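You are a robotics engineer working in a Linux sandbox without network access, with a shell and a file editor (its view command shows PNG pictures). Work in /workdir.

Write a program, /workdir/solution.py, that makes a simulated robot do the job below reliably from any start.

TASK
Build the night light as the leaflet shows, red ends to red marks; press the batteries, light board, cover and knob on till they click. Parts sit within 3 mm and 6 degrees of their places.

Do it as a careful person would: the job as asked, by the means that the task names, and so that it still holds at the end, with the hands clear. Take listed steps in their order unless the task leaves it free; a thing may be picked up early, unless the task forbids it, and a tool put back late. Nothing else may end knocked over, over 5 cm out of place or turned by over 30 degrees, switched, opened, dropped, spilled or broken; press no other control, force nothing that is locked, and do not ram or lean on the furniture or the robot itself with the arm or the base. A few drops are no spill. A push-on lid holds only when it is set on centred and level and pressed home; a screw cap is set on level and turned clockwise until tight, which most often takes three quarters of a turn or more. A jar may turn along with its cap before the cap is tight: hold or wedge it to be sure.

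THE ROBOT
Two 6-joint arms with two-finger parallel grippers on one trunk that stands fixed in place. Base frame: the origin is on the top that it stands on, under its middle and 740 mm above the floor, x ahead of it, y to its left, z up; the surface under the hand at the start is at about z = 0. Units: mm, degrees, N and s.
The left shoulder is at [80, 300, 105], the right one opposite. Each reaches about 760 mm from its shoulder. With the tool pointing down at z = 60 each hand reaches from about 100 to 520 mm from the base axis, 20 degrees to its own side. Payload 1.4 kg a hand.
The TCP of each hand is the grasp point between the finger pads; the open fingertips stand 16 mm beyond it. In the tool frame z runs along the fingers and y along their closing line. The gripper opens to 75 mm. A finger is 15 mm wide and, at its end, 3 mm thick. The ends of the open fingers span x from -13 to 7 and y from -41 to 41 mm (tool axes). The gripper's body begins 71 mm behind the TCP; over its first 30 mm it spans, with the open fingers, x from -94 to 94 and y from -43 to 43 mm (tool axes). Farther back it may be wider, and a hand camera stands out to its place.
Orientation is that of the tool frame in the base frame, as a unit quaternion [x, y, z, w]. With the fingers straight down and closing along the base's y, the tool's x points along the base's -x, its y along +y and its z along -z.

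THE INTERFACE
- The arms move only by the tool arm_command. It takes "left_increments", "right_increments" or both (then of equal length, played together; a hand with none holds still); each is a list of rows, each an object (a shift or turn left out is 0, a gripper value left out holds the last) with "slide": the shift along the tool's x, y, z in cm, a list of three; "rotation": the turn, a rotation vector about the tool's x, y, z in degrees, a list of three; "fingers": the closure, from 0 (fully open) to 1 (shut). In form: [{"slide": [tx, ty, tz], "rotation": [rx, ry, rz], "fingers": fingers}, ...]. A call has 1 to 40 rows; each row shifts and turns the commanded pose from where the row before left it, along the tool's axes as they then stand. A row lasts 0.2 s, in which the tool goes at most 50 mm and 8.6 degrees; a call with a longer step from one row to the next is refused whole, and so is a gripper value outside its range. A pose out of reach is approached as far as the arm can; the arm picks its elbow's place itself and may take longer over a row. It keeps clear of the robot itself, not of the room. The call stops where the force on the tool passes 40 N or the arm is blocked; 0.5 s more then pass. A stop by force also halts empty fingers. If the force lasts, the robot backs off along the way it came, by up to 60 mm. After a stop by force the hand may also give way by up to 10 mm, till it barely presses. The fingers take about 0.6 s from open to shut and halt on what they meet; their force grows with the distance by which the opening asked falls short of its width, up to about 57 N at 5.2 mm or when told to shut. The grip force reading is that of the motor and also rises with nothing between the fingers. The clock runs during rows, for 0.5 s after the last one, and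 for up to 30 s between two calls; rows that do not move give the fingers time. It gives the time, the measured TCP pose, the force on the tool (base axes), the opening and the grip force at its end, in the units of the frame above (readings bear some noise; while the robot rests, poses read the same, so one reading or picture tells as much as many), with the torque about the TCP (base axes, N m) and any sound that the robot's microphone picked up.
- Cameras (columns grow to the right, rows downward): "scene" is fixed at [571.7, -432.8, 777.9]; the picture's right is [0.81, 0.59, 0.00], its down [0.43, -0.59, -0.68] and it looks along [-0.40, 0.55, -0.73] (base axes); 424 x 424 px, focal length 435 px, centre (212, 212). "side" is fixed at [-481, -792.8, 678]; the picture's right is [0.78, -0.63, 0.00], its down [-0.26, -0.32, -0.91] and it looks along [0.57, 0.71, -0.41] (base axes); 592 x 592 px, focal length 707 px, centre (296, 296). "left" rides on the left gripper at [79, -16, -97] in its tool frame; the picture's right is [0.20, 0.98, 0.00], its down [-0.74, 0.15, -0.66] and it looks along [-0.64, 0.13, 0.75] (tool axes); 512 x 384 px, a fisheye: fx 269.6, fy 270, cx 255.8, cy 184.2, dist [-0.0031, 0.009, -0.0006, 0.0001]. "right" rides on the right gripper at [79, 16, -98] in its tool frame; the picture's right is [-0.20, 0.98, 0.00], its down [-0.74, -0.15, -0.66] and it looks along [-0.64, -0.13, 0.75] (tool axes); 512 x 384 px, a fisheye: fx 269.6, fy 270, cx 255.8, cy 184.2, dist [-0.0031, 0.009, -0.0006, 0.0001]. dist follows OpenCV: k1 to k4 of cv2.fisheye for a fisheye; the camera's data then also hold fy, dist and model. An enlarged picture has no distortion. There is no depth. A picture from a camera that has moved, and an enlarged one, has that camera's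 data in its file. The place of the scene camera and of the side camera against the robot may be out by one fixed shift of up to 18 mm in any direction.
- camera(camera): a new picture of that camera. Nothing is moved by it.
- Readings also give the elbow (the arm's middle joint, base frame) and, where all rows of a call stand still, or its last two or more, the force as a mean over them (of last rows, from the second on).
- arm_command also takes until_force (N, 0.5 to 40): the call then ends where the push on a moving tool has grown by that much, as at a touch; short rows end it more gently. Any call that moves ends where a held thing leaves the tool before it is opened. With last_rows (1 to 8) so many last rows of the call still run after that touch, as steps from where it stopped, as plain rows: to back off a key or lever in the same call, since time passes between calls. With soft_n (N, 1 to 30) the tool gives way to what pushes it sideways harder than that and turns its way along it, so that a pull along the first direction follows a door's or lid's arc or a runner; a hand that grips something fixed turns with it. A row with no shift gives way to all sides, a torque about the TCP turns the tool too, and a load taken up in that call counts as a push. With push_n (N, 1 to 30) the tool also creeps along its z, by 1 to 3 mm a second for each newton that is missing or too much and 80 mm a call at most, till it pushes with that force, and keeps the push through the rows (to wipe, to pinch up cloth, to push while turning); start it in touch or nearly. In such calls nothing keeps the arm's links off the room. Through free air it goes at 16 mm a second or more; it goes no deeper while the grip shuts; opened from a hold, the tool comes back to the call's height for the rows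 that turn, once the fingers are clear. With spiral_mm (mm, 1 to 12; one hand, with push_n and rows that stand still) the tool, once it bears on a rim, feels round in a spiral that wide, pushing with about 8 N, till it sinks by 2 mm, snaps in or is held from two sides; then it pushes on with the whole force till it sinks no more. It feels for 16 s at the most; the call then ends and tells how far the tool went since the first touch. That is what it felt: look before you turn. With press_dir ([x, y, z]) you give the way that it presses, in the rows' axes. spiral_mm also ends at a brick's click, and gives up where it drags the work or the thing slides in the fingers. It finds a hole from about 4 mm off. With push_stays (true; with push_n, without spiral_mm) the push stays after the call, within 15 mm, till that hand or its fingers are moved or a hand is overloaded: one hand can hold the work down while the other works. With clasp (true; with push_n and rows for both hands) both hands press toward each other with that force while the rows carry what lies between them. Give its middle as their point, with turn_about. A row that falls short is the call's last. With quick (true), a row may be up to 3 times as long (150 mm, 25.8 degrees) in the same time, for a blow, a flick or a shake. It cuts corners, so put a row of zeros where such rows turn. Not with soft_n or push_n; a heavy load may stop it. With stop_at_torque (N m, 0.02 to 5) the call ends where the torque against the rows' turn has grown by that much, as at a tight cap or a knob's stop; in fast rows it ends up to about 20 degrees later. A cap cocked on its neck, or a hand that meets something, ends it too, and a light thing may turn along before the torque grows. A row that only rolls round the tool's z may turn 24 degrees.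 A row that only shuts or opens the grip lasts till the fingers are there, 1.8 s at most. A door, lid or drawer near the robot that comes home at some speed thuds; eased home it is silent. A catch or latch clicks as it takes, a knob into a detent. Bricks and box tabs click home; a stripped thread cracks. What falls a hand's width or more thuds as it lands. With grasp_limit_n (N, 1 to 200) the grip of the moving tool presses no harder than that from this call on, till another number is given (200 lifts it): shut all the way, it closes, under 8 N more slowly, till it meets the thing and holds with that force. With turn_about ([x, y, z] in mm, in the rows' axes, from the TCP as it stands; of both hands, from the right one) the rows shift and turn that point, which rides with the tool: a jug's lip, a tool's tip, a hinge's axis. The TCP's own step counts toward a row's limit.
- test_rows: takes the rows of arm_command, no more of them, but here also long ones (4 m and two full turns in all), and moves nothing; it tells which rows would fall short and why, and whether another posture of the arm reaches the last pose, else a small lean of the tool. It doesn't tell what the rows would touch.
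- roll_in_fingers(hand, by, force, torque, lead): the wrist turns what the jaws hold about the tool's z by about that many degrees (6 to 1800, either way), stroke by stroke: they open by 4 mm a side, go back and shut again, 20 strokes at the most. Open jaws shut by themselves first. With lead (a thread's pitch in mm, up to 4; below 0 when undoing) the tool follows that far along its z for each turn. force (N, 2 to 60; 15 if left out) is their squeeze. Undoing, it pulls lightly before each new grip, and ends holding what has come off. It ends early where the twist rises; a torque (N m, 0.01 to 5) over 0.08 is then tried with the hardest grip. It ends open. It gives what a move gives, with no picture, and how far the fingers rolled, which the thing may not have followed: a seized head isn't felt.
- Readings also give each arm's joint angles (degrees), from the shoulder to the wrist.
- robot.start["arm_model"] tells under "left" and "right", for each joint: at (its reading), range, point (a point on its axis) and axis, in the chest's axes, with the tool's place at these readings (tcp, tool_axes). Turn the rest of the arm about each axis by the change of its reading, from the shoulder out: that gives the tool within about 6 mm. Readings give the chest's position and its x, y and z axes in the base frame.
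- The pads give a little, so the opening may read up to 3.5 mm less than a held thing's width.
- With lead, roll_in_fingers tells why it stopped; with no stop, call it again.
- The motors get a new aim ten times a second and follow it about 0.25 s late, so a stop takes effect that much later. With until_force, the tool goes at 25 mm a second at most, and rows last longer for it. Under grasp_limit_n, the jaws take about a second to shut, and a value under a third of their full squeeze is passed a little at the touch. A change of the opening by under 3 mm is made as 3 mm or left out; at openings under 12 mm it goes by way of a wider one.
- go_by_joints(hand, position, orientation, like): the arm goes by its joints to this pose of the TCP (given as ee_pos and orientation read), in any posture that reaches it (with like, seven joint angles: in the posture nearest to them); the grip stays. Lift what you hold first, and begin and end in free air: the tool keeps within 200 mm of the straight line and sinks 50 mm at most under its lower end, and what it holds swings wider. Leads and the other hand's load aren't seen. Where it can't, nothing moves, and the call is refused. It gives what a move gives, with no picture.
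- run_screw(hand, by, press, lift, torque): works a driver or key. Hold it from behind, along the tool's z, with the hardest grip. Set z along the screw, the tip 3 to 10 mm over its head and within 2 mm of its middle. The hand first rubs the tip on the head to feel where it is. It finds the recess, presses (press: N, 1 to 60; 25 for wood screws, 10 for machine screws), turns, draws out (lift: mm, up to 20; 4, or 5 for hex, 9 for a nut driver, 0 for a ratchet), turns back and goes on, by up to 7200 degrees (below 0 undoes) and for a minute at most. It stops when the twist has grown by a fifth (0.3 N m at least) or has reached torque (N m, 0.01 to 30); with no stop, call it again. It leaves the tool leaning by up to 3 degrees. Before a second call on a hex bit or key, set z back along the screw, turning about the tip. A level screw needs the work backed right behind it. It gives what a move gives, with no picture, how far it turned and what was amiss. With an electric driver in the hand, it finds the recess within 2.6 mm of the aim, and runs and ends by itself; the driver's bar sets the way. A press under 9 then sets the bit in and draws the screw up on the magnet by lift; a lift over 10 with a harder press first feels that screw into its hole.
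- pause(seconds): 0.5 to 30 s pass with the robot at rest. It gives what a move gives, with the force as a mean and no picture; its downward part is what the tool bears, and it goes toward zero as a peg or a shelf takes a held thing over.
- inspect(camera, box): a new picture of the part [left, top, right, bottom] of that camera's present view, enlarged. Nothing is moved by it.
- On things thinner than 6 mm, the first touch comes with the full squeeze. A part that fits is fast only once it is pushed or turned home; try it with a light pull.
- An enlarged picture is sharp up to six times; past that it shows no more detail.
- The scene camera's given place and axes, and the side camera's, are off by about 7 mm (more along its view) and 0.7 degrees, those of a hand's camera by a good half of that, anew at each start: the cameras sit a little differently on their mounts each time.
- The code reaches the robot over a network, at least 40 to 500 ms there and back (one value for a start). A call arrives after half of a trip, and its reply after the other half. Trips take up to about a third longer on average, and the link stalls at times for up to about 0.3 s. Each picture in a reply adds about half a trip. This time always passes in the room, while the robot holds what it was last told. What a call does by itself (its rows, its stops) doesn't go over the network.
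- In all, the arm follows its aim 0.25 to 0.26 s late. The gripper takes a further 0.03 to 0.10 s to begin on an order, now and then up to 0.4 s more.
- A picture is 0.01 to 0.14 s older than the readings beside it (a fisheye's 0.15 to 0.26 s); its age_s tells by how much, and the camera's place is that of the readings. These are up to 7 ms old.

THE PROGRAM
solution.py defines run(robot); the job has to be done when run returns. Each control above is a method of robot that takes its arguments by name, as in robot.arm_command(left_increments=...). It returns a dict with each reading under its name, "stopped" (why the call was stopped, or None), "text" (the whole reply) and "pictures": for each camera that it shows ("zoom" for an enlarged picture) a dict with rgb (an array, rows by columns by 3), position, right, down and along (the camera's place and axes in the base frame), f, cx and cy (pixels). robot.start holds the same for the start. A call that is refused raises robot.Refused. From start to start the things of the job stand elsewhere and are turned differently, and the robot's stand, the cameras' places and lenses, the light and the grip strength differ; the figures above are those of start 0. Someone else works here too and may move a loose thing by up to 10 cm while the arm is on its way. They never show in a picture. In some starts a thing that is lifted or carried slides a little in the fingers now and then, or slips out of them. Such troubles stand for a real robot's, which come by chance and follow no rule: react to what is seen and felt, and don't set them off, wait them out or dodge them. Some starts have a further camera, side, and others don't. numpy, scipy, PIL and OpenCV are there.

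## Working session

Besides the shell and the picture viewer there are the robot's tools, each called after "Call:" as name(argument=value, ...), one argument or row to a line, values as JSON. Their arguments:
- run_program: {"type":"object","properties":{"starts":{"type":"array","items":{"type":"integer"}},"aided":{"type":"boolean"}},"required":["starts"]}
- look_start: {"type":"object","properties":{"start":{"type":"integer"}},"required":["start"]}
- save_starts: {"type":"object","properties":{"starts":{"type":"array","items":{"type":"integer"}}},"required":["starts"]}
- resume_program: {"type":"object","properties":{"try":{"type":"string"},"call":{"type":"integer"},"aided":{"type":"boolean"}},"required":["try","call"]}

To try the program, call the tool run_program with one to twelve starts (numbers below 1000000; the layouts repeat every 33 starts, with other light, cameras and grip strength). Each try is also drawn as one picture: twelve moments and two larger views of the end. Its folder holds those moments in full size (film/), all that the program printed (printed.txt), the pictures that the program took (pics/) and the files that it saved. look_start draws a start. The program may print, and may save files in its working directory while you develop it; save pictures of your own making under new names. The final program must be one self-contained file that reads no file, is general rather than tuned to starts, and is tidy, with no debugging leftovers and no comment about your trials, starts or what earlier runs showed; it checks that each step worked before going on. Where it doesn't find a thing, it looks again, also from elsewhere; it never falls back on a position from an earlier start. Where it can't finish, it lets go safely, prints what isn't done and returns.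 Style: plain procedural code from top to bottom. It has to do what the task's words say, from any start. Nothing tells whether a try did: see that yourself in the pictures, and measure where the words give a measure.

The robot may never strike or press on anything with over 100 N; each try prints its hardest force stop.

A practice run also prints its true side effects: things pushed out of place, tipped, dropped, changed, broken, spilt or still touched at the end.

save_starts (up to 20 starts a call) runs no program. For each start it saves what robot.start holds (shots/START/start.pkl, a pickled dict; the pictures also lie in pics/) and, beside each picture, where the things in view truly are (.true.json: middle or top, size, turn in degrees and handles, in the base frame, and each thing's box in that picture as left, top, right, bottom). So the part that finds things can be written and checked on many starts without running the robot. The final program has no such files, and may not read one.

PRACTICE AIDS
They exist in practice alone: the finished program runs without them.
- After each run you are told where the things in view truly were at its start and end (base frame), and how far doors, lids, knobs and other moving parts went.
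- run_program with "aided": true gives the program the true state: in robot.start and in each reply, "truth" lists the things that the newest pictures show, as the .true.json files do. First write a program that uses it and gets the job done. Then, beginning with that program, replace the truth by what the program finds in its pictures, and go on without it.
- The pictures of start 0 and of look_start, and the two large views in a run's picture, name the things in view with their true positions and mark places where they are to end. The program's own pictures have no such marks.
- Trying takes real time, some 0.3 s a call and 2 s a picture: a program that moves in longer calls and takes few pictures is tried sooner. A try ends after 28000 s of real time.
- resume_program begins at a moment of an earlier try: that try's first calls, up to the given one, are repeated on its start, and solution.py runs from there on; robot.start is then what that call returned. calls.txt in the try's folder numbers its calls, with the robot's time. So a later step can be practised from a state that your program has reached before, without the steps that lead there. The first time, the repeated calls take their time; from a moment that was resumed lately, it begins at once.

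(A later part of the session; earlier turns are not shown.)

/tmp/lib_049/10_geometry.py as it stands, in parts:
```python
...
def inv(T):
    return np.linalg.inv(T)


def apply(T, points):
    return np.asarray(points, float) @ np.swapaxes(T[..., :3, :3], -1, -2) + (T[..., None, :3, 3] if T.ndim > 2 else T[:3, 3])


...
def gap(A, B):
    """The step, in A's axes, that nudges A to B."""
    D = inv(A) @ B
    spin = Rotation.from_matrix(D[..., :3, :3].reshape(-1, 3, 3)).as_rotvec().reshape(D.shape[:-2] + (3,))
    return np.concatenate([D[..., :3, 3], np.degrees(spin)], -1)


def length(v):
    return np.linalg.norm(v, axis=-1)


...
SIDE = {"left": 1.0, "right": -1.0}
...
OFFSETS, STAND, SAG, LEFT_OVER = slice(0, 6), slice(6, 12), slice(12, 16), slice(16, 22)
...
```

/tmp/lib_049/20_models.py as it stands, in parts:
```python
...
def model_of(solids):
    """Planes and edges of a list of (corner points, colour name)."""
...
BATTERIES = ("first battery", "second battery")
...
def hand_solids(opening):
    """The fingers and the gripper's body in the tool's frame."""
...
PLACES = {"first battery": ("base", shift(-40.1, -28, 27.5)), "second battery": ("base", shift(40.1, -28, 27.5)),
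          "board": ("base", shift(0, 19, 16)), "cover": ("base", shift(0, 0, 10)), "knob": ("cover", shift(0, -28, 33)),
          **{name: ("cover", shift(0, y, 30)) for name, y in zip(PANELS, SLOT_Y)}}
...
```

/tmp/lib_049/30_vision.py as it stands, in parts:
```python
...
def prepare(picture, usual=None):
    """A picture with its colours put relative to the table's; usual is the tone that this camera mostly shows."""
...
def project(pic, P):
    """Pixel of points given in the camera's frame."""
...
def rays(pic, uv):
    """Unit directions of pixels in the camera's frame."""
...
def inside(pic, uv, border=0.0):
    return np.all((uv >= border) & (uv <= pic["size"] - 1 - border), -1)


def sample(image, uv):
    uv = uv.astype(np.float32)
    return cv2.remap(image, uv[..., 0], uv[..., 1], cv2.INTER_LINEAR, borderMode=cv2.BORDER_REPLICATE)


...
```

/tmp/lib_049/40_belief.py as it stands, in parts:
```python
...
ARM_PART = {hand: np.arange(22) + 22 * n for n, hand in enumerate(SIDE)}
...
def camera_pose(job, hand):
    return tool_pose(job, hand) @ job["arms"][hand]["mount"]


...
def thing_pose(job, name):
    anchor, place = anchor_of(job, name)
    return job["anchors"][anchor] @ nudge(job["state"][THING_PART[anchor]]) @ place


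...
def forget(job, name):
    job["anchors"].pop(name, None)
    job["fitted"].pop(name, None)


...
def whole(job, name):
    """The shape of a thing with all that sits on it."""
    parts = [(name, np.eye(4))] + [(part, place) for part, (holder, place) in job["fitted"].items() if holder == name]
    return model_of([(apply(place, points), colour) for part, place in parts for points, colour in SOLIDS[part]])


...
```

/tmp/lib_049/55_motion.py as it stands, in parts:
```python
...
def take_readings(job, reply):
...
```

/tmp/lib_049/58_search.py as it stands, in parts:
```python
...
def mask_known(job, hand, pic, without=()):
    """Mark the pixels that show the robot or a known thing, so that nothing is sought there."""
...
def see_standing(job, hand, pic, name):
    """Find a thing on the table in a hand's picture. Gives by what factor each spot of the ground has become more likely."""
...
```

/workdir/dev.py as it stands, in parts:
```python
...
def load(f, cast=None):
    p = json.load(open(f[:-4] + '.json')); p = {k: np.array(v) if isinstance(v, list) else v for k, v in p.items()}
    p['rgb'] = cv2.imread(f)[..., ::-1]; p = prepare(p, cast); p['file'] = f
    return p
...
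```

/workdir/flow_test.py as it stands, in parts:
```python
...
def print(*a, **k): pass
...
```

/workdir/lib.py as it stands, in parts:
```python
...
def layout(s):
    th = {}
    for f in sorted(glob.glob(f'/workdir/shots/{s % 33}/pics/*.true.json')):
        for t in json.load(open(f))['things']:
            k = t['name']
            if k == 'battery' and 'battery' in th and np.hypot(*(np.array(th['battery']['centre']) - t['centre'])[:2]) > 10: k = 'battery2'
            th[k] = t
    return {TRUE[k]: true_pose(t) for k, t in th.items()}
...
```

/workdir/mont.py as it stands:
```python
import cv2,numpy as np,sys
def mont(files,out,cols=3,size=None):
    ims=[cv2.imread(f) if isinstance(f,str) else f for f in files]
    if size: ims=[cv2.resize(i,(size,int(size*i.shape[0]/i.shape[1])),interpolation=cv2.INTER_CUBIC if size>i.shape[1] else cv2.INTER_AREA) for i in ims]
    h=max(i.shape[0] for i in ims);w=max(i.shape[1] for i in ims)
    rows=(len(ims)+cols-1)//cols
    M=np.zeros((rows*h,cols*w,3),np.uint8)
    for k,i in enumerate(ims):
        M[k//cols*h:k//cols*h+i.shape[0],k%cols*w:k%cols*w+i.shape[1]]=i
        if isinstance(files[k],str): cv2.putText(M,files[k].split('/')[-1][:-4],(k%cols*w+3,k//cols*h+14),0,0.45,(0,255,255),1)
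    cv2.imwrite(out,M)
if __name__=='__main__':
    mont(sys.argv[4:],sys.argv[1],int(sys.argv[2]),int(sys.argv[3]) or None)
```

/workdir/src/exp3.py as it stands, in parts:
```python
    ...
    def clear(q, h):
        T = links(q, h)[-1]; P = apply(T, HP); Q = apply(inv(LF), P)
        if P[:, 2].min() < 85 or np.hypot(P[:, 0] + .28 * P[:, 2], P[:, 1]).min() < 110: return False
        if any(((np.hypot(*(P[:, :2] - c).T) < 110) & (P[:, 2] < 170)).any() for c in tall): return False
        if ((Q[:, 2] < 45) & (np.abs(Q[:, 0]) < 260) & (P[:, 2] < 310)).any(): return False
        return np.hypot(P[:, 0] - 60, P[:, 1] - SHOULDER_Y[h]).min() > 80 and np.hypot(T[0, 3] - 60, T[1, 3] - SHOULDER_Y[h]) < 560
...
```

View /workdir/v/a.png

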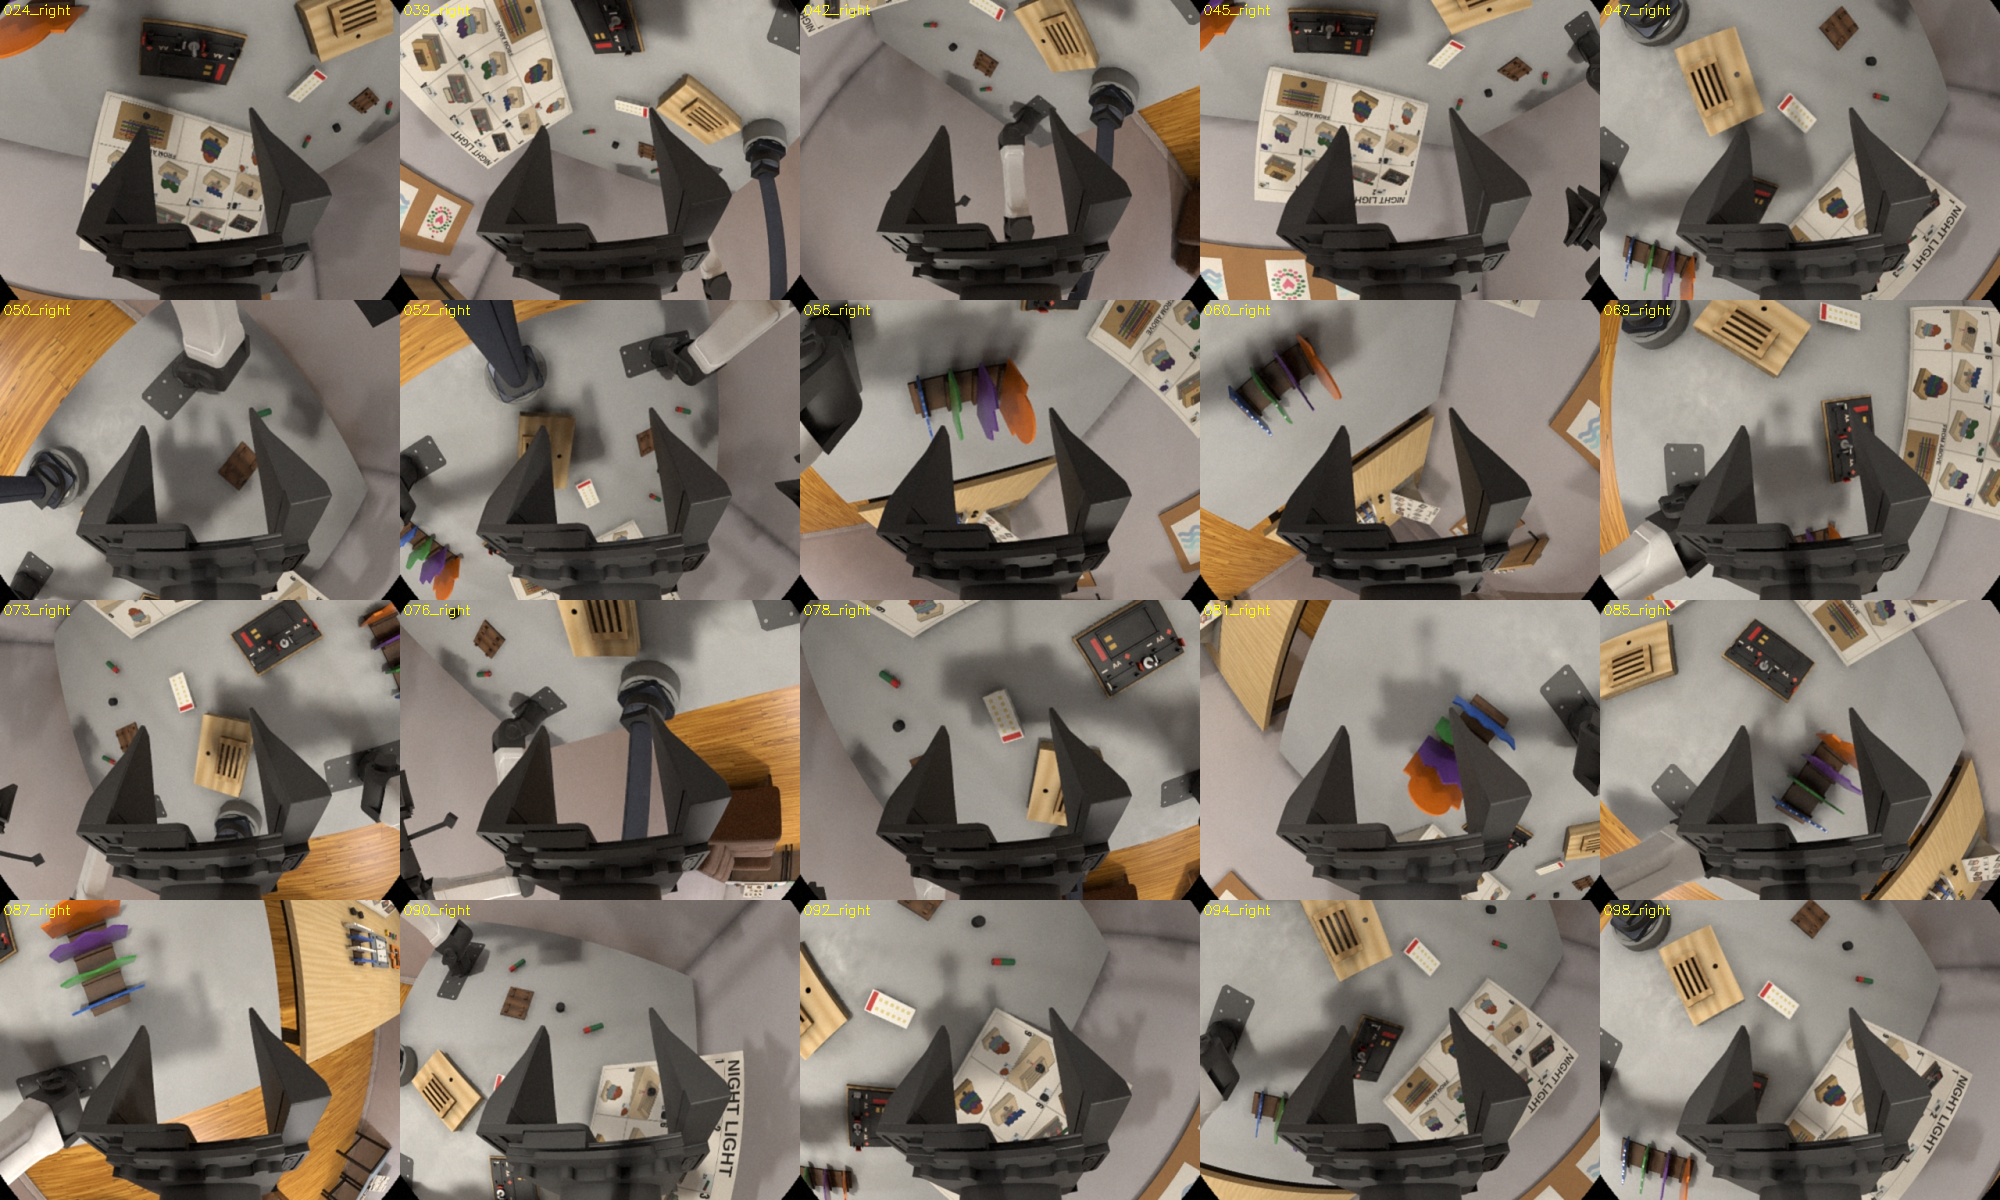

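```bash
cd /workdir; cat lib/30_vision.py; sed -n 1,175p lib/20_models.py | grep -n -i -E "rack|PANELS" ; cat devlib/wrap.py
```

```text
# ---------------------------------------------------------------- pictures

def log_colour(rgb):
    v = np.log(np.asarray(rgb, np.float32) + 6.0)
    return np.stack([v[..., 0] - v[..., 1], v[..., 2] - v[..., 1], v.mean(-1)], -1)


def table_tone(rgb):
    """Tone of the grey table: the commonest near-neutral colour among the brighter pixels."""
    f = log_colour(cv2.GaussianBlur(rgb, (0, 0), 1.5)[::3, ::3]).reshape(-1, 3)
    f = f[(np.hypot(f[:, 0] - 0.05, f[:, 1] + 0.05) < 0.27) & (f[:, 2] > 4.3)]
    if len(f) < 100:
        return np.array([0.03, -0.03, 5.0], np.float32)
    tone = np.median(f, 0)
    for _ in range(3):
        near = f[np.hypot(f[:, 0] - tone[0], f[:, 1] - tone[1]) < 0.06]
        tone = np.median(near, 0) if len(near) else tone
    return tone


def prepare(picture, usual=None):
    """A picture with its colours put relative to the table's; usual is the tone that this camera mostly shows."""
    pic = dict(picture)
    rgb = np.ascontiguousarray(picture["rgb"])
    tone = table_tone(rgb)
    if usual is not None and (length(tone[:2] - usual[:2]) > 0.06 or abs(tone[2] - usual[2]) > 0.35):
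        tone = usual
    smooth = cv2.GaussianBlur(rgb.astype(np.float32), (0, 0), 0.7)
    pic["tone"] = tone
    pic["feature"] = log_colour(smooth) - tone
    pic["balanced"] = smooth * np.exp(-np.array([tone[0], 0, tone[1]], np.float32) - tone[2])
    pic["size"], pic["open"] = np.array(rgb.shape[1::-1]), np.ones(rgb.shape[:2], np.float32)
    pic["camera"] = pose(np.array([picture["right"], picture["down"], picture["along"]]).T, picture["position"])
    return pic


def project(pic, P):
    """Pixel of points given in the camera's frame."""
    P = np.asarray(P, float)
    if pic.get("model") == "fisheye":
        r = np.hypot(P[..., 0], P[..., 1]) + 1e-9
        a = np.arctan2(r, P[..., 2])
        k = a * np.polyval(np.r_[pic["dist"][::-1], 1.0], np.minimum(a * a, 2.0)) / r
    else:
        k = 1.0 / np.maximum(P[..., 2], 1e-3)
    return np.stack([pic["cx"] + pic["f"] * k * P[..., 0], pic["cy"] + pic.get("fy", pic["f"]) * k * P[..., 1]], -1) - 0.5


def rays(pic, uv):
    """Unit directions of pixels in the camera's frame."""
    m = (np.asarray(uv, float) + 0.5 - [pic["cx"], pic["cy"]]) / [pic["f"], pic.get("fy", pic["f"])]
    if pic.get("model") == "fisheye":
        r = np.hypot(m[..., 0], m[..., 1]) + 1e-9
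        a = r
        for _ in range(3):
            a = r / np.polyval(np.r_[pic["dist"][::-1], 1.0], a * a)
        return np.concatenate([m * (np.sin(a) / r)[..., None], np.cos(a)[..., None]], -1)
    d = np.concatenate([m, np.ones(m.shape[:-1] + (1,))], -1)
    return d / length(d)[..., None]


def inside(pic, uv, border=0.0):
    return np.all((uv >= border) & (uv <= pic["size"] - 1 - border), -1)


def sample(image, uv):
    uv = uv.astype(np.float32)
    return cv2.remap(image, uv[..., 0], uv[..., 1], cv2.INTER_LINEAR, borderMode=cv2.BORDER_REPLICATE)


def likeness(feature, colour):
    """From 0 to 1: how much these pixels look like the colour with this number."""
    a, b, light = feature[..., 0], feature[..., 1], feature[..., 2]
    ra, rb, _, width = TONES[colour]
    strength, name = np.hypot(a, b), NAMES[colour]
    if width:
        off = np.degrees(np.arctan2(a * rb - b * ra, a * ra + b * rb))
        like = ramp(strength / np.hypot(ra, rb), 0.2, 0.6) * np.exp(-0.5 * (off / width) ** 2)
        return like * ramp(strength, 1.05, 0.8) if name in ("wood", "brown") else like
    grey = ramp(strength, 0.3, 0.15)
    if name == "dark":
        return grey * ramp(light, -0.3, -0.9)
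    if name == "shade":
        return ramp(light, -0.3, -0.9)
    if name in ("white", "paper"):
        return grey * ramp(light, -0.5, 0.15)
    return grey * ramp(light, -1.1, -0.6)


def colour_map(pic, colour, blur):
    key = ("map", colour, blur)
    if key not in pic:
        pic[key] = cv2.GaussianBlur(likeness(pic["feature"], colour).astype(np.float32), (0, 0), blur)
    return pic[key]


# ---------------------------------------------------------------- fitting a shape to a picture

def cast_rays(model, T, directions):
    """Distance to the model at pose T (camera frame) along each ray, and the solid that is met (-1: none)."""
    back = inv(T)
    planes = model["planes"]
    toward = (directions @ back[:3, :3].T).astype(np.float32) @ planes[:, :3].T
    toward[toward == 0] = 1e-9
    t = -(planes[:, :3] @ back[:3, 3].astype(np.float32) + planes[:, 3]) / toward
    enter = np.maximum.reduceat(np.where(toward < 0, t, -np.inf), model["first"], axis=1)
    leave = np.minimum.reduceat(np.where(toward > 0, t, np.inf), model["first"], axis=1)
    enter[(enter > leave) | (enter < 0)] = np.inf
    distance = enter.min(1)
    return distance, np.where(np.isfinite(distance), enter.argmin(1), -1)


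def colours_along(scene, directions):
    """Distance, model number and colour that each ray meets first in a list of (model, pose)."""
    distance = np.full(len(directions), np.inf)
    which, colour = np.full(len(directions), -1), np.zeros(len(directions), int)
    for n, (model, T) in enumerate(scene):
        d, solid = cast_rays(model, T, directions)
        nearer = d < distance
        distance[nearer], which[nearer], colour[nearer] = d[nearer], n, model["colour"][solid[nearer]]
    return distance, which, colour


def outline_samples(pic, model, T, others, spacing=7.0):
    """Points on the visible edges where the model's colour changes, with both colours and the edge's normal."""
    eye = inv(T)[:3, 3]
    A, B = model["points"][model["ends"]].transpose(1, 0, 2)
    facing = np.einsum("ijk,ik->ij", model["normals"], eye - A) > 0
    ahead = (apply(T, A)[:, 2] > 20) & (apply(T, B)[:, 2] > 20)
    edge = np.flatnonzero((facing[:, 0] != facing[:, 1]) & ahead)
    pixels = length(project(pic, apply(T, A[edge])) - project(pic, apply(T, B[edge])))
    count = np.where(pixels > 2.5, np.clip(np.round(pixels / spacing), 1, 120), 0).astype(int)
    edge = np.repeat(edge, count)
    t = (np.arange(len(edge)) - np.repeat(np.cumsum(count) - count, count) + 0.5) / np.repeat(count, count)
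    P = A[edge] + t[:, None] * (B - A)[edge]
    uv = project(pic, apply(T, P))
    keep = inside(pic, uv, 4)
    edge, t, P, uv = edge[keep], t[keep], P[keep], uv[keep]
    way = project(pic, apply(T, P + 1e-3 * (B - A)[edge])) - uv
    normal = way[:, ::-1] * [1, -1] / (length(way)[:, None] + 1e-12)
    outward = model["normals"][edge].sum(1)
    normal *= np.sign(np.sum((project(pic, apply(T, P + 0.01 * outward)) - uv) * normal, 1))[:, None]
    probes = rays(pic, uv[None] + np.array([-2.2, -0.3, 0.3, 2.2])[:, None, None] * normal).reshape(-1, 3)
    distance, which, colour = (v.reshape(4, -1) for v in colours_along([(model, T)] + list(others), probes))
    own, depth = model["colour"][model["owner"][edge]], length(apply(T, P))
    keep = (which[1] == 0) & (colour[0] == own) & (colour[1] == own) & (colour[2] != own) & (colour[2] == colour[3])
    keep &= (distance[1] > depth - 4.0) & (distance[2] > depth - 1.5) & (distance[3] > depth - 4.0)
    for side in (-7.0, 7.0):
        keep &= colours_along(others, rays(pic, uv + side * normal))[0] > depth - 2.0
    return {"edge": edge[keep], "t": t[keep], "P": P[keep], "normal": normal[keep], "own": own[keep], "beyond": colour[2][keep]}


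def find_edges(pic, samples, uv, reach):
    """Offset along each sample's normal to the best edge between its two colours, and how sure that is."""
    steps = np.arange(-reach - 3, reach + 4.0)
    line = uv[:, None] + steps[None, :, None] * samples["normal"][:, None]
    across = samples["normal"][:, None, ::-1] * [1.2, -1.2]
    rgb, feature = (sum(sample(pic[k], line + s * across) for s in (-1, 0, 1)) / 3 for k in ("balanced", "feature"))
    signal, score = np.zeros(line.shape[:2]), np.zeros((len(uv), len(steps) - 4))
    for own, beyond in set(zip(samples["own"], samples["beyond"])):
        m = (samples["own"] == own) & (samples["beyond"] == beyond)
        tinted = [(c, sign) for c, sign in ((own, 1), (beyond, -1)) if TONES[c, 3]]
        brighter = np.sign(TONES[own, 2] - TONES[beyond, 2])
        if not tinted or "shade" in (NAMES[own], NAMES[beyond]) or (NAMES[own], NAMES[beyond]) == ("dark", "wood"):
            signal[m] = brighter * rgb[m].mean(-1)
            light = brighter * feature[m][..., 2]
            score[m] = ramp(light[:, :-4] - light[:, 4:], 0.05, 0.4)
            if NAMES[own] == "dark" and not tinted:
                score[m] *= ramp(np.hypot(feature[m][:, :-4, 0], feature[m][:, :-4, 1]), 0.45, 0.25)
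            continue
        hue = CHROMA[own] - CHROMA[beyond]
        signal[m] = rgb[m] @ (hue / length(hue))
        for c, sign in tinted:
            like = sign * likeness(feature[m], c)
            score[m] += ramp(like[:, :-4] - like[:, 4:], 0.05, 0.5) / len(tinted)
        if NAMES[own] in PANELS.values():
            vivid = np.maximum(rgb[m] @ CHROMA[own], 1e-3)
            paler = ramp(vivid[:, 4:] / vivid[:, :-4], 0.8, 0.5) * likeness(feature[m][:, :-4], own)
            score[m] = np.maximum(score[m], 0.6 * paler)
    slope = signal[:, 1:-3] - signal[:, 3:-1]
    left, mid, right = slope[:, :-2], slope[:, 1:-1], slope[:, 2:]
    peak = (mid >= left) & (mid > right) & (mid > 0.01)
    offset = steps[3:-3] + np.where(peak, 0.5 * (left - right) / np.minimum(left - 2 * mid + right, -1e-9), 0)
    sure = peak * score[:, 1:-1] * np.sqrt(np.maximum(mid, 0) / (mid.max(1, keepdims=True).clip(1e-6)))
    sure *= inside(pic, line[:, 3:-3], 2)
    best = (sure * np.exp(-0.5 * (offset / (0.7 * reach)) ** 2)).argmax(1)
    rows = np.arange(len(uv))
    return offset[rows, best], sure[rows, best]


def edge_slopes(pic, T, P, normal):
    """Pixels of the points, and how they move along their normals with each part of a nudge."""
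    C = apply(T, P)
    uv = project(pic, C)
    g = np.stack([np.sum((project(pic, C + 0.01 * axis) - uv) * normal, 1) / 0.01 for axis in T[:3, :3].T], 1)
    return uv, np.hstack([g, np.radians(np.cross(P, g))])


def fit_pose(pic, model, T, doubt, others=(), prior=None, reaches=(12, 12, 8, 5, 4, 3)):
    """Refine the model's pose T in the camera's frame by its edges. doubt is the covariance of the prior pose.

    Gives the pose, its covariance, the share of its edge points that were found, and their number; also the step
    from there to the pose that the edges alone tell, with its covariance (noise)."""
    prior = T if prior is None else prior
    known, close = inv(doubt), max(1.5, 0.3 * pic["f"] / length(T[:3, 3]))
    for n, reach in enumerate(reaches):
        if n % 2 == 0:
            samples = outline_samples(pic, model, T, others)
        if len(samples["P"]) < 8:
            return {"pose": prior, "doubt": doubt, "share": 0.0, "count": 0}
        uv, J = edge_slopes(pic, T, samples["P"], samples["normal"])
        offset, sure = find_edges(pic, samples, uv, reach)
        step, pull = np.zeros(6), gap(T, prior)
        for scale in (reach, 0.6 * reach, max(0.4 * reach, close), max(0.4 * reach, close)):
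            weight = sure * np.maximum(1 - ((offset - J @ step) / (1.5 * scale)) ** 2, 0) ** 2
            weight *= min(1.0, 80.0 / (weight.sum() + 1e-9))
            total = known + J.T @ (weight[:, None] * J)
            step = np.linalg.solve(total, known @ pull + J.T @ (weight * offset))
        T = T @ nudge(step)
        found = (sure > 0.2) & (np.abs(offset - J @ step) < close)
    noise = inv(total - known + 1e-5 * np.eye(6))
    return {"pose": T, "doubt": inv(total), "share": float(found.mean()), "count": int(found.sum()),
            "step": noise @ J.T @ (weight * (offset - J @ step)), "noise": noise}


def match_colours(pic, model, T, others, reach):
    """Slide the model's coloured patches over the picture by up to reach pixels: best score and moved pose."""
    uv = project(pic, apply(T, model["points"]))
    low, high = uv.min(0), uv.max(0)
    rim = 0.15 * max(high - low)
    low, high = np.maximum(low - rim, -reach), np.minimum(high + rim, pic["size"] + reach)
    if (high - low).min() < 4:
        return 0.0, T
    cell = max(1.0, np.sqrt(np.prod(high - low) / 1500))
    grid = np.stack(np.meshgrid(np.arange(low[0], high[0], cell), np.arange(low[1], high[1], cell)), -1)
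    _, solid = cast_rays(model, T, rays(pic, grid).reshape(-1, 3))
    label = np.where(solid >= 0, model["colour"][solid], -1).reshape(grid.shape[:2])
    n = int(np.ceil(reach / cell))
    wide = np.stack(np.meshgrid(*(low[k] + cell * np.arange(-n, label.shape[1 - k] + n) for k in (0, 1))), -1)
    behind = colours_along(others, rays(pic, wide).reshape(-1, 3))[0] > length(apply(T, model["points"])).min()
    seen = (inside(pic, wide) & behind.reshape(wide.shape[:2])).astype(np.float32)
    score, shares = np.zeros((2 * n + 1, 2 * n + 1)), 0.0
    for colour in np.unique(label[label >= 0]):
        area = (label == colour).astype(np.float32)
        ring = cv2.dilate(area, np.ones((7, 7))) - area
        like = sample(colour_map(pic, colour, round(0.5 * cell + 0.5)), wide) * seen
        means = [cv2.matchTemplate(like, m, cv2.TM_CCORR) / (cv2.matchTemplate(seen, m, cv2.TM_CCORR) + 0.25 * m.sum() + 1)
                 for m in (area, ring)]
        share = min(area.sum(), 25.0) * (1.0 if TONES[colour, 3] or NAMES[colour] == "dark" else 0.3)
        score += 1.25 * share * (means[0] - means[1])
        shares += share
    if not shares:
        return 0.0, T
    v, u = np.unravel_index(score.argmax(), score.shape)
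    middle = (low + high) / 2
    a, b = rays(pic, middle), rays(pic, middle + cell * np.array([u - n, v - n]))
    return float(score.max() / shares), nudge(np.r_[0, 0, 0, np.degrees(np.cross(a, b))]) @ T


53:PANELS = {"wave": "blue", "hill": "green", "mountain": "purple", "sun": "orange"}
55:SLOT_Y, RACK_Y, TAB = (2.5, 13.5, 24.5, 35.5), (-69, -23, 23, 69), 14.0
121:    return [(piece, PANELS[name]) for piece in [box((-30, 30), (-2, 2), (0, TAB))] + pieces]
124:def rack_solids():
125:    walls = [(box((-35, 35), (y + 2.5 * side, y + 8.5 * side), (6, 19)), "brown") for y in RACK_Y for side in (-1, 1)]
148:SOLIDS = {"leaflet": leaflet_solids(), "base": base_solids(), "cover": cover_solids(), "rack": rack_solids(), "rest": rest_solids(),
150:          **{name: panel_solids(name) for name in PANELS}}
160:    "rack": [box((-35, 35), (-87, 87), (0, 6))] + [box((-35, 35), (y - 8.5, y + 8.5), (0, 19)) for y in RACK_Y],
172:          **{name: ("cover", shift(0, y, 30)) for name, y in zip(PANELS, SLOT_Y)}}
173:RACKED = {name: ("rack", shift(0, y, 6)) for name, y in zip(PANELS, RACK_Y)}


# ---------------------------------------------------------------- development wrapper
import pickle, time, traceback, sys
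np.set_printoptions(precision=1, suppress=True, linewidth=200)
TRUE = {'lamp base': 'base', 'slotted cover': 'cover', 'panel rack': 'rack', 'light board': 'board', 'battery': 'first battery', 'dimmer knob': 'knob', 'battery rest': 'rest', 'leaflet': 'leaflet', **{p + ' panel': p for p in PANELS}}
SAID = open('said.txt', 'w')
DEV = {'n': 0, 'traces': []}
def true_pose(t):
    return shift(*t['centre'][:2], t['foot_top_z'][0] + (7.1 if t['name'] == 'battery' else 0)) @ turn(Z, t['yaw'])
class Logged:
    def __init__(self, robot):
        self.r = robot; self.log = []; self.start = robot.start; self.Refused = robot.Refused; self.calls = 0; self.last = robot.start
        self.log.append(('start', {}, self.strip(robot.start), 0))
    def strip(self, r):
        d = {k: v for k, v in r.items() if k != 'pictures'}
        d['pictures'] = {k: {a: b for a, b in p.items() if a != 'rgb'} for k, p in r.get('pictures', {}).items()}
        return d
    def __getattr__(self, name):
        f = getattr(self.r, name)
        def call(**kw):
            t = time.time()
            r = f(**kw)
            self.calls += 1; self.last = r
            self.log.append((name, kw, self.strip(r), time.time() - t))
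            return r
        return call
def SAY(job, *a, only=True):
    if not only: return
    r = job['robot']
    t = [e[2]['time_s'] for e in r.log[-8:] if 'time_s' in e[2]]
    print('[%d %.0fs]' % (r.calls, t[-1] if t else -1), *a, file=SAID, flush=True)
def overlay(pic, model, poses, others):
    im = cv2.cvtColor(np.ascontiguousarray(pic['rgb']), cv2.COLOR_RGB2BGR)
    for T, c in poses:
        try:
            s = outline_samples(pic, model, T, others, 6.0)
            for u, v in project(pic, apply(T, s['P'])): cv2.circle(im, (int(round(u * 8)), int(round(v * 8))), 6, c, -1, cv2.LINE_AA, 3)
        except Exception: pass
    return im
def TRACE(job, tag, model, pic, T, fit, others, label):
    DEV['n'] += 1
    SAY(job, '  #%d %s %s share %.2f n %d odd %.0f moved' % (DEV['n'], tag, label, fit['share'], fit['count'], fit.get('oddness', -1)), gap(T, fit['pose']))
    im = overlay(pic, model, [(T, (255, 0, 255)), (fit['pose'], (0, 255, 0))], others)
    cv2.putText(im, '%d %s %s %.2f' % (DEV['n'], tag, label, fit['share']), (4, 16), 0, 0.55, (0, 255, 255), 2)
    cv2.imwrite('t%03d.jpg' % DEV['n'], im, [cv2.IMWRITE_JPEG_QUALITY, 80])
    DEV['traces'].append({'n': DEV['n'], 'call': job['robot'].calls, 'tag': tag, 'name': label, 'T': T, 'fit': fit, 'q': {h: a['q'] for h, a in job['arms'].items()},
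                          'mount': {h: a['mount'] for h, a in job['arms'].items()}, 'tone': pic['tone'],
                          'others': [(next((k for k, m in MODELS.items() if m is o), 'hand'), P) for o, P in others],
                          'opening': {h: a['opening'] for h, a in job['arms'].items()}})
def KEEP(job, tag):
    DEV.setdefault('jobs', {})[(job['robot'].calls, tag)] = pickle.dumps({k: ({h: {a: ({x: y for x, y in b.items() if isinstance(x, str) and x not in ('rgb', 'feature', 'balanced')} if a == 'lens' else b) for a, b in arm.items()} for h, arm in v.items()} if k == 'arms' else v) for k, v in job.items() if k not in ('robot', 'fixed')})
real_run = run
def run(robot):
    r = Logged(robot); t = time.process_time()
    try:
        real_run(r)
    except Exception:
        traceback.print_exc(file=sys.stdout)
    finally:
        print('calls', r.calls, 'cpu %.0f' % (time.process_time() - t))
        pickle.dump({'log': r.log, **DEV}, open('log.pkl', 'wb'))
```

```bash
cd /workdir; cat lib/40_belief.py; sed -n 1,60p lib/55_motion.py
```

```text
# ---------------------------------------------------------------- what is known: one Kalman filter for arms and things

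ARM_PART = {hand: np.arange(22) + 22 * n for n, hand in enumerate(SIDE)}
THING_PART = {name: np.arange(6) + 44 + 6 * n for n, name in enumerate(MODELS)}


def arm_errors(job, hand):
    return job["state"][ARM_PART[hand]]


def tool_pose(job, hand):
    return true_frames(arm_errors(job, hand), job["arms"][hand]["q"], hand)[-1]


def camera_pose(job, hand):
    return tool_pose(job, hand) @ job["arms"][hand]["mount"]


def held_pose(job, hand):
    return tool_pose(job, hand) @ job["arms"][hand]["grip"]


def anchor_of(job, name):
    """The thing with a pose of its own that this one is or sits on, and its place there."""
    return job["fitted"].get(name, (name, np.eye(4)))


def thing_pose(job, name):
    anchor, place = anchor_of(job, name)
    return job["anchors"][anchor] @ nudge(job["state"][THING_PART[anchor]]) @ place


def thing_poses(job):
    """Poses of all the things that are known and in no hand."""
    carried = [name for name, (holder, _) in job["fitted"].items() if holder in job["anchors"]]
    return {name: thing_pose(job, name) for name in (*job["anchors"], *carried)}


def expect(job, name, T, doubt):
    """Forget what was known of a thing, and take it to be about at T."""
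    part = THING_PART[name]
    job["fitted"].pop(name, None)
    job["anchors"][name], job["state"][part] = T, 0
    job["doubt"][part], job["doubt"][:, part] = 0, 0
    job["doubt"][np.ix_(part, part)] = doubt


def forget(job, name):
    job["anchors"].pop(name, None)
    job["fitted"].pop(name, None)


def lose(job, name):
    """A thing is not where it was expected; it is to be sought from there."""
    job["last seen"][name] = thing_pose(job, name)[:3, 3]
    forget(job, name)


def whole(job, name):
    """The shape of a thing with all that sits on it."""
    parts = [(name, np.eye(4))] + [(part, place) for part, (holder, place) in job["fitted"].items() if holder == name]
    return model_of([(apply(place, points), colour) for part, place in parts for points, colour in SOLIDS[part]])


def place_of(job, name):
    holder, place = job["goals"][name]
    return thing_pose(job, holder) @ place


def at_place(job, name):
    return anchor_of(job, name)[0] == anchor_of(job, job["goals"][name][0])[0]


def lies_at_place(job, name):
    """Whether a loose part is seen about where it belongs."""
    miss = gap(place_of(job, name), thing_pose(job, name))
    return length(miss[:3]) < 9 and (name == "knob" or length(miss[4:]) < 15)


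def mark_fitted(job, name, holder, place):
    """A part sits on its holder. With the cover on, the lamp is known by the cover."""
    forget(job, name)
    job["fitted"][name] = holder, place
    loosen(job, holder, 0.5, 0.4)
    if name == "cover":
        T, down = thing_pose(job, "cover"), inv(place)
        inner = {part: ("cover", down @ spot) for part, (under, spot) in job["fitted"].items() if under == "base"}
        del job["anchors"]["base"]
        job["fitted"].update(inner, base=("cover", down))
        expect(job, "cover", T, spread((4, 4, 0.5), (0.3, 0.3, 2)))


def loosen(job, name, mm, degrees):
    """Allow for a thing having slid on the table."""
    anchor = anchor_of(job, name)[0]
    part, axes = THING_PART[anchor], np.kron(np.eye(2), thing_pose(job, anchor)[:3, :3])
    job["doubt"][np.ix_(part, part)] += axes.T @ spread((mm, mm, 0), (0, 0, 0 if name == "knob" else degrees)) @ axes


def holds_out(job, hand):
    """Whether both hands are at work on a part that this one holds."""
    return job["arms"][hand]["holds"] in job["anchors"]


def predict(job, hand, name, state, q=None):
    """A thing's pose in the frame of a hand's camera, and how that depends on the state."""
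    (anchor, place), arm = anchor_of(job, name), job["arms"][hand]
    part = np.r_[ARM_PART[hand], THING_PART[anchor]]
    states = state[part] + 0.01 * np.eye(29, 28, -1)
    cameras = true_frames(states[:, :22], np.tile(arm["q"] if q is None else q, (29, 1)), hand)[-1] @ arm["mount"]
    T = inv(cameras) @ job["anchors"][anchor] @ nudge(states[:, 22:]) @ place
    slopes = np.zeros((6, len(state)))
    slopes[:, part] = gap(T[0], T[1:]).T / 0.01
    return T[0], slopes


def play_of(job, name):
    """Covariance of a part's pose against the thing that it sits on."""
    if name not in job["fitted"]:
        return spread(0, 0)
    return spread((1, 0.5, 0.5), (2, 0.5, 0.7)) if name in PANELS else spread(0.6, 1)


def renew_left_over(job, hand):
    """The unexplained part of an arm's error holds only near where it was last seen."""
    arm, part = job["arms"][hand], ARM_PART[hand][LEFT_OVER]
    keep = 0.8 * np.exp(-length((arm["q"] - arm["looked from"]) * JOINT_TRAVEL) / 200)
    arm["looked from"] = arm["q"]
    job["state"][part] *= keep
    job["doubt"][part] *= keep
    job["doubt"][:, part] *= keep
    job["doubt"][part, part] += (1 - keep ** 2) * ARM_SPREAD[LEFT_OVER] ** 2


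def believe(job, hand, name, fit, limit=80):
    """Take in a thing's fitted pose, unless it is too unlike what was expected."""
    state, doubt = job["state"], job["doubt"]
    size, eye = np.ptp(MODELS[name]["points"], axis=0).max(), inv(fit["pose"])[:3, 3]
    depth = np.r_[eye, 0, 0, 0] * (0.3 + length(eye) / 500) / size
    noise = fit["noise"] + np.outer(depth, depth) + spread(0.15 + length(eye) / 2000, 0.05 + (10 + length(eye) / 10) / size)
    noise += play_of(job, name)
    for _ in range(3):
        T, slopes = predict(job, hand, name, state)
        surprise = gap(T, fit["pose"]) + fit["step"] + slopes @ (state - job["state"])
        weight = inv(slopes @ doubt @ slopes.T + noise)
        oddness = surprise @ weight @ surprise
        if oddness > 16:
            weight = inv(slopes @ doubt @ slopes.T + noise * oddness / 16)
        gain = doubt @ slopes.T @ weight
        state = job["state"] + gain @ surprise
    fit["oddness"] = oddness
    if oddness > limit:
        return False
    doubt = doubt - gain @ slopes @ doubt
    job["state"], job["doubt"] = state, (doubt + doubt.T) / 2
    return True


# ---------------------------------------------------------------- moving

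FRICTION = 0.18
STIFFNESS = np.array([80, 80, 80, 10, 10, 10])


class Trouble(Exception):
    """The job cannot be finished."""


class Setback(Exception):
    """A step did not work; it is to be planned anew."""


def read_pose(reply, hand):
    return pose(Rotation.from_quat(reply[hand + "_orientation"]).as_matrix(), reply[hand + "_ee_pos"])


def take_readings(job, reply):
    for hand, arm in job["arms"].items():
        arm["read"] = read_pose(reply, hand)
        arm["q"] = solve_joints(arm["read"], hand)
        arm["opening"] = reply[hand + "_opening"]
        arm["force"] = np.array(reply.get(hand + "_mean force", reply[hand + "_force"]))
    heard = str(reply.get("heard"))
    job["clicked"] = (job["clicked"] or "snap" in heard or "click" in heard) and "pop" not in heard


def send(job, hand, joints, opening=None, **options):
    """Command the arm through these joint angles. Tells whether it went through all of them.

    A stop leaves the aim where the arm is; a row that falls short leaves it somewhere along that row."""
    arm = job["arms"][hand]
    aims = np.vstack([arm["aim"], joints])
    poses = frames(aims, hand)[-1]
    rows = [{"slide": (step[:3] / 10).tolist(), "rotation": step[3:].tolist()} for step in gap(poses[:-1], poses[1:]).round(6)]
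    if opening is not None:
        rows[0]["fingers"] = float(np.clip(1 - opening / 75, 0, 1))
    for k in range(0, len(rows), 40):
        reply = job["robot"].arm_command(**{hand + "_increments": rows[k:k + 40]}, **options)
        take_readings(job, reply)
        short = re.search(r"as far as the arm can: row (\d+)", reply["text"])
        arm["aim"] = arm["q"] if reply["stopped"] else aims[min(k + 40, len(rows))]
        if short and not reply["stopped"]:
            arm["aim"] = np.clip(arm["q"], *np.sort(aims[k + int(short[1]) - 1:][:2], axis=0))
        SAY(job, '  STOPPED', reply["stopped"] or short, arm["opening"], only=reply["stopped"] or short)
        if arm["holds"] and arm["opening"] < 0.4 * arm["width"] and not job["clicked"]:
            name, arm["holds"] = arm["holds"], None
            job["last seen"][name] = held_pose(job, hand)[:3, 3]
            forget(job, name)
            raise Setback("the " + name + " slipped out of the fingers")
        if reply["stopped"] or short:
            return False
    return True


def learn_droop(arm, moved):
    """In free air a joint trails its aim by its droop, and by its friction in the way that it moved.

    If it seems to trail by much without any force, the aim is not what it was taken to be."""
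```

```bash
cd /workdir; cat > find_test.py <<'E'
"""offline: how often see_standing finds a thing in the survey pictures in which it is in full view"""
exec(open('lib.py').read())
import copy, multiprocessing as mp
SAID = []
def SAY(job, *a, only=True): SAID.append(a)
def TRACE(job, tag, model, pic, T, fit, others, label): SAID.append((tag, round(fit['share'], 2), fit['count']))
class Fake:
    def inspect(self, camera, box):
        p = self.pic; l, t, r, b = box
        d = rays(p, np.array([[l, t], [r, t], [l, b], [r, b], [(l + r) / 2, t], [(l + r) / 2, b], [l, (t + b) / 2], [r, (t + b) / 2]]) - 0.5)
        m = d[:, :2] / np.maximum(d[:, 2:], 0.2); lo, hi = m.min(0), m.max(0); side = max(hi - lo); lo = (lo + hi - side) / 2
        z = {k: p[k] for k in ('right', 'down', 'along', 'position')}; z.update(f=512 / side, cx=-lo[0] * 512 / side, cy=-lo[1] * 512 / side)
        uv = project(p, rays(z, np.stack(np.meshgrid(np.arange(512.), np.arange(512.)), -1))).astype(np.float32)
        z['rgb'] = cv2.remap(np.ascontiguousarray(p['rgb']), uv[..., 0], uv[..., 1], cv2.INTER_CUBIC)
        return {'pictures': {'zoom': z}}
def one(arg):
    run, names = arg
    start = int(run.split('start')[1]); out = []
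    L = pickle.load(open(f'runs/{run}/log.pkl', 'rb'))
    keys = [k for k in L.get('jobs', {}) if k[1] == 'surveyed']
    if not keys: return out
    end = keys[0][0]
    late = [k for k in L['jobs'] if 'rack' in pickle.loads(L['jobs'][k])['anchors']]
    if not late: return out
    end = max(end, late[0][0]); truth = layout(start); reading = None; count = {'left': 0, 'right': 0}
    files = {h: sorted(glob.glob(f'runs/{run}/pics/*_{h}.png'), key=lambda f: int(os.path.basename(f).split('_')[0]))[1:] for h in SIDE}
    for n, (call, kw, reply, _) in enumerate(L['log'][:end + 1]):
        if 'left_ee_pos' in reply: reading = reply
        if call != 'camera' or kw['camera'] not in SIDE: continue
        hand = kw['camera']; f = files[hand][count[hand]]; count[hand] += 1
        for name in names:
            job = {'goals': dict(PLACES), **pickle.loads(L['jobs'][late[0]])}
            if name not in job['anchors']: continue
            take_readings(job, reading); job['robot'] = Fake()
            for h, arm in job['arms'].items(): arm['holds'] = None; job['state'][ARM_PART[h][LEFT_OVER]] = 0
            known = thing_pose(job, name)
            if name in truth and name not in BATTERIES and length(known[:2, 3] - truth[name][:2, 3]) > 45: continue
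            p = dict(reply['pictures'][hand], rgb=cv2.imread(f)[..., ::-1]); job['robot'].pic = p
            pic = prepare(p, job['arms'][hand]['tone']); pic['hand'] = model_of(hand_solids(job['arms'][hand]['opening'])), inv(job['arms'][hand]['mount'])
            local = apply(inv(camera_pose(job, hand)) @ known, whole(job, name)['points'])
            forget(job, name); mask_known(job, hand, pic, ['rest']); uv = project(pic, local)
            shown = np.mean(inside(pic, uv) * sample(pic['open'], uv[None])[0])
            if shown < 0.3: continue
            if len(sys.argv) > 3:
                job['state'][:44] *= float(sys.argv[3])
            SAID.clear(); t = time.process_time()
            see_standing(job, hand, pic, name)
            miss = gap(known, thing_pose(job, name)) if name in job['anchors'] else None
            out.append((run, os.path.basename(f), name, shown, length(local).mean(), miss, list(SAID), time.process_time() - t))
    return out
if __name__ == '__main__':
    runs = sorted(r for p in sys.argv[1].split(',') for r in os.listdir('runs') if r.startswith(p))
    names = sys.argv[2].split(',')
    with mp.Pool(2) as pool: res = sum(pool.map(one, [(r, names) for r in runs], 1), [])
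    pickle.dump(res, open('/tmp/find.pkl', 'wb'))
    for name in names:
        for lo, hi in ((0.3, 0.6), (0.6, 0.85), (0.85, 1.01)):
            some = [r for r in res if r[2] == name and lo <= r[3] < hi]
            good = [r for r in some if r[5] is not None and length(r[5][:2]) < 35 and (abs(r[5][5]) < 12 or name in ('knob', 'rest'))]
            print(name, 'shown', lo, hi, 'n', len(some), 'found', len(good), 'wrong', sum(r[5] is not None for r in some) - len(good), 'cpu %.1f' % np.mean([r[7] for r in some] or [0]))
E
export OMP_NUM_THREADS=1 OPENBLAS_NUM_THREADS=1; time python find_test.py 049,043 rack 2>&1 | tail -20
```

```text
rack shown 0.3 0.6 n 31 found 1 wrong 0 cpu 1.8
rack shown 0.6 0.85 n 27 found 2 wrong 0 cpu 2.9
rack shown 0.85 1.01 n 73 found 16 wrong 0 cpu 2.9
real	3m9.097s
user	5m50.044s
sys	0m12.760s
```

```bash
cd /workdir; python - <<'E'
s=open('find_test.py').read()
s=s.replace("SAID = []\n","SAID = []\nexec(os.environ.get('VAR', ''))\n")
open('find_test.py','w').write(s)
E
export OMP_NUM_THREADS=1 OPENBLAS_NUM_THREADS=1
for v in 'MARKS["rack"]=(("purple",),(0,23,50),32)' 'MARKS["rack"]=(("purple","green"),(0,5,45),32)' 'MARKS["rack"]=(("purple",),(0,23,50),22)'; do echo $v; VAR="$v" python find_test.py 049,043 rack 2>&1 | tail -20; cp /tmp/find.pkl /tmp/find_$(echo $v | md5sum | cut -c1-4).pkl; done
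```

```text
MARKS["rack"]=(("purple",),(0,23,50),32)
rack shown 0.3 0.6 n 31 found 1 wrong 0 cpu 1.3
rack shown 0.6 0.85 n 27 found 1 wrong 0 cpu 2.6
rack shown 0.85 1.01 n 73 found 24 wrong 0 cpu 2.8
MARKS["rack"]=(("purple","green"),(0,5,45),32)
rack shown 0.3 0.6 n 31 found 1 wrong 0 cpu 1.2
rack shown 0.6 0.85 n 27 found 2 wrong 0 cpu 2.5
rack shown 0.85 1.01 n 73 found 23 wrong 0 cpu 2.9
MARKS["rack"]=(("purple",),(0,23,50),22)
rack shown 0.3 0.6 n 31 found 1 wrong 0 cpu 1.2
rack shown 0.6 0.85 n 27 found 2 wrong 0 cpu 2.6
rack shown 0.85 1.01 n 73 found 23 wrong 0 cpu 3.1
```

```bash
cd /workdir; ls -t /tmp/find_*.pkl
python - <<'E'
import pickle,glob,os,numpy as np
np.set_printoptions(precision=0,suppress=True)
f=sorted(glob.glob('/tmp/find_*.pkl'),key=os.path.getmtime)[0]
res=pickle.load(open(f,'rb'))
for r in res:
    if r[3]>=0.85 and r[5] is None:
        print(r[0],r[1],'%.2f %.0f'%(r[3],r[4]),[ (a[2],a[3]) if a[0]=='  mark' else a for a in r[6]])
E
```

```text
/tmp/find_fdb7.pkl
/tmp/find_5a43.pkl
/tmp/find_2c3f.pkl
043_start101 057_left.png 0.97 319 [(array([195.,  20.]), '0.52'), ('found 0.65 False', 0.67, 283)]
043_start102 034_left.png 0.94 409 [(array([319., -11.]), '0.67'), ('found 0.65 False', 0.67, 252)]
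043_start103 025_right.png 0.95 426 [(array([ 240., -175.]), '0.46'), ('found 0.40 False', 0.57, 176)]
043_start103 032_left.png 0.96 457 [(array([ 252., -189.]), '0.37'), ('found 0.42 False', 0.44, 147), (array([ 279., -219.]), '0.16')]
043_start103 041_left.png 0.92 485 [(array([ 259., -199.]), '0.48'), ('found 0.50 False', 0.46, 124)]
043_start103 046_left.png 1.00 492 []
043_start103 054_left.png 0.91 440 [(array([ 242., -186.]), '0.26'), ('found 0.32 False', 0.4, 147), (array([ 292., -243.]), '0.11')]
043_start103 057_left.png 0.99 532 [(array([ 242., -183.]), '0.36'), ('found 0.45 False', 0.45, 144)]
043_start104 044_right.png 0.96 368 [(array([ 199., -100.]), '0.39'), ('found 0.47 False', 0.63, 201)]
043_start104 064_left.png 0.94 467 [(array([193., -95.]), '0.39'), ('found 0.47 False', 0.48, 152)]
043_start105 031_left.png 0.95 559 [(array([ 323., -182.]), '0.54'), ('found 0.70 False', 0.57, 183)]
043_start105 044_left.png 0.89 472 [(array([ 321., -180.]), '0.55'), ('found 0.64 False', 0.69, 181)]
043_start105 049_left.png 0.97 515 [(array([ 323., -179.]), '0.66'), ('found 0.72 False', 0.69, 209)]
043_start106 051_left.png 1.00 506 [(array([318., -72.]), '0.40'), ('found 0.40 False', 0.45, 127)]
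043_start98 025_left.png 0.88 537 []
043_start98 041_left.png 1.00 531 []
043_start99 054_left.png 0.98 360 [(array([250., -90.]), '0.66'), ('found 0.66 False', 0.68, 241)]
049_start108 033_left.png 1.00 647 [(array([ 346., -384.]), '0.59'), ('found 0.70 False', 0.66, 189)]
049_start108 045_right.png 0.93 422 [(array([ 362., -394.]), '0.58'), ('found 0.66 False', 0.63, 192)]
049_start109 031_left.png 0.98 315 [(array([192.,  17.]), '0.57'), ('found 0.58 False', 0.68, 207)]
049_start109 050_left.png 0.95 422 [(array([189.,  20.]), '0.47'), ('found 0.52 False', 0.6, 166)]
049_start110 035_left.png 0.94 504 [(array([ 311., -230.]), '0.35'), ('found 0.41 False', 0.46, 144)]
049_start110 040_left.png 0.89 515 [(array([ 323., -229.]), '0.28'), ('found 0.39 False', 0.53, 146)]
049_start110 071_right.png 0.87 314 [(array([ 301., -239.]), '0.65'), ('found 0.72 False', 0.64, 245)]
049_start110 077_left.png 0.90 523 []
049_start110 080_left.png 0.87 507 [(array([ 319., -233.]), '0.51'), ('found 0.62 False', 0.69, 253)]
049_start112 052_right.png 0.92 287 [(array([ 241., -389.]), '0.47'), ('found 0.51 False', 0.59, 224)]
049_start112 067_right.png 0.93 295 []
049_start112 078_left.png 0.92 455 [(array([ 227., -394.]), '0.42'), ('found 0.39 False', 0.44, 149)]
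049_start112 127_right.png 0.85 288 [(array([ 243., -385.]), '0.46'), ('found 0.52 False', 0.67, 201)]
049_start112 131_right.png 1.00 332 [(array([ 246., -382.]), '0.45'), ('found 0.46 False', 0.68, 188)]
049_start113 030_left.png 0.93 539 [(array([ 219., -444.]), '0.56'), ('found 0.63 False', 0.59, 213)]
049_start113 046_right.png 0.96 286 []
049_start113 066_right.png 1.00 328 [(array([ 235., -426.]), '0.46'), ('found 0.50 False', 0.51, 184)]
049_start113 073_right.png 0.94 364 [(array([ 235., -429.]), '0.39'), ('found 0.49 False', 0.48, 164)]
049_start115 036_left.png 0.99 503 [(array([ 278., -197.]), '0.66'), ('found 0.73 False', 0.67, 204)]
049_start115 043_right.png 0.95 325 [(array([ 287., -211.]), '0.41'), ('found 0.49 False', 0.68, 188)]
049_start115 051_left.png 1.00 524 [(array([ 279., -193.]), '0.63'), ('found 0.70 False', 0.61, 199)]
049_start116 035_left.png 1.00 655 [(array([ 265., -462.]), '0.34'), ('found 0.42 False', 0.45, 132), (array([ 263., -460.]), '0.28'), ('found 0.41 False', 0.48, 143)]
049_start116 056_right.png 0.97 332 [(array([ 270., -418.]), '0.48'), ('found 0.57 False', 0.65, 219)]
049_start116 060_right.png 1.00 383 []
049_start116 065_left.png 1.00 593 [(array([ 236., -455.]), '0.23'), ('found 0.30 False', 0.31, 127)]
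049_start116 109_left.png 1.00 590 []
049_start116 112_left.png 1.00 459 []
049_start118 039_left.png 1.00 422 [(array([ 371., -212.]), '0.33'), ('found 0.42 False', 0.44, 130)]
049_start118 042_left.png 1.00 510 [(array([ 367., -206.]), '0.44'), ('found 0.51 False', 0.49, 167)]
049_start118 058_right.png 0.99 365 [(array([ 372., -203.]), '0.46'), ('found 0.56 False', 0.6, 195)]
049_start118 065_left.png 0.97 414 [(array([ 361., -203.]), '0.30'), ('found 0.42 False', 0.46, 151)]
049_start119 034_left.png 1.00 615 [(array([ 266., -373.]), '0.61'), ('found 0.70 False', 0.61, 180)]
```

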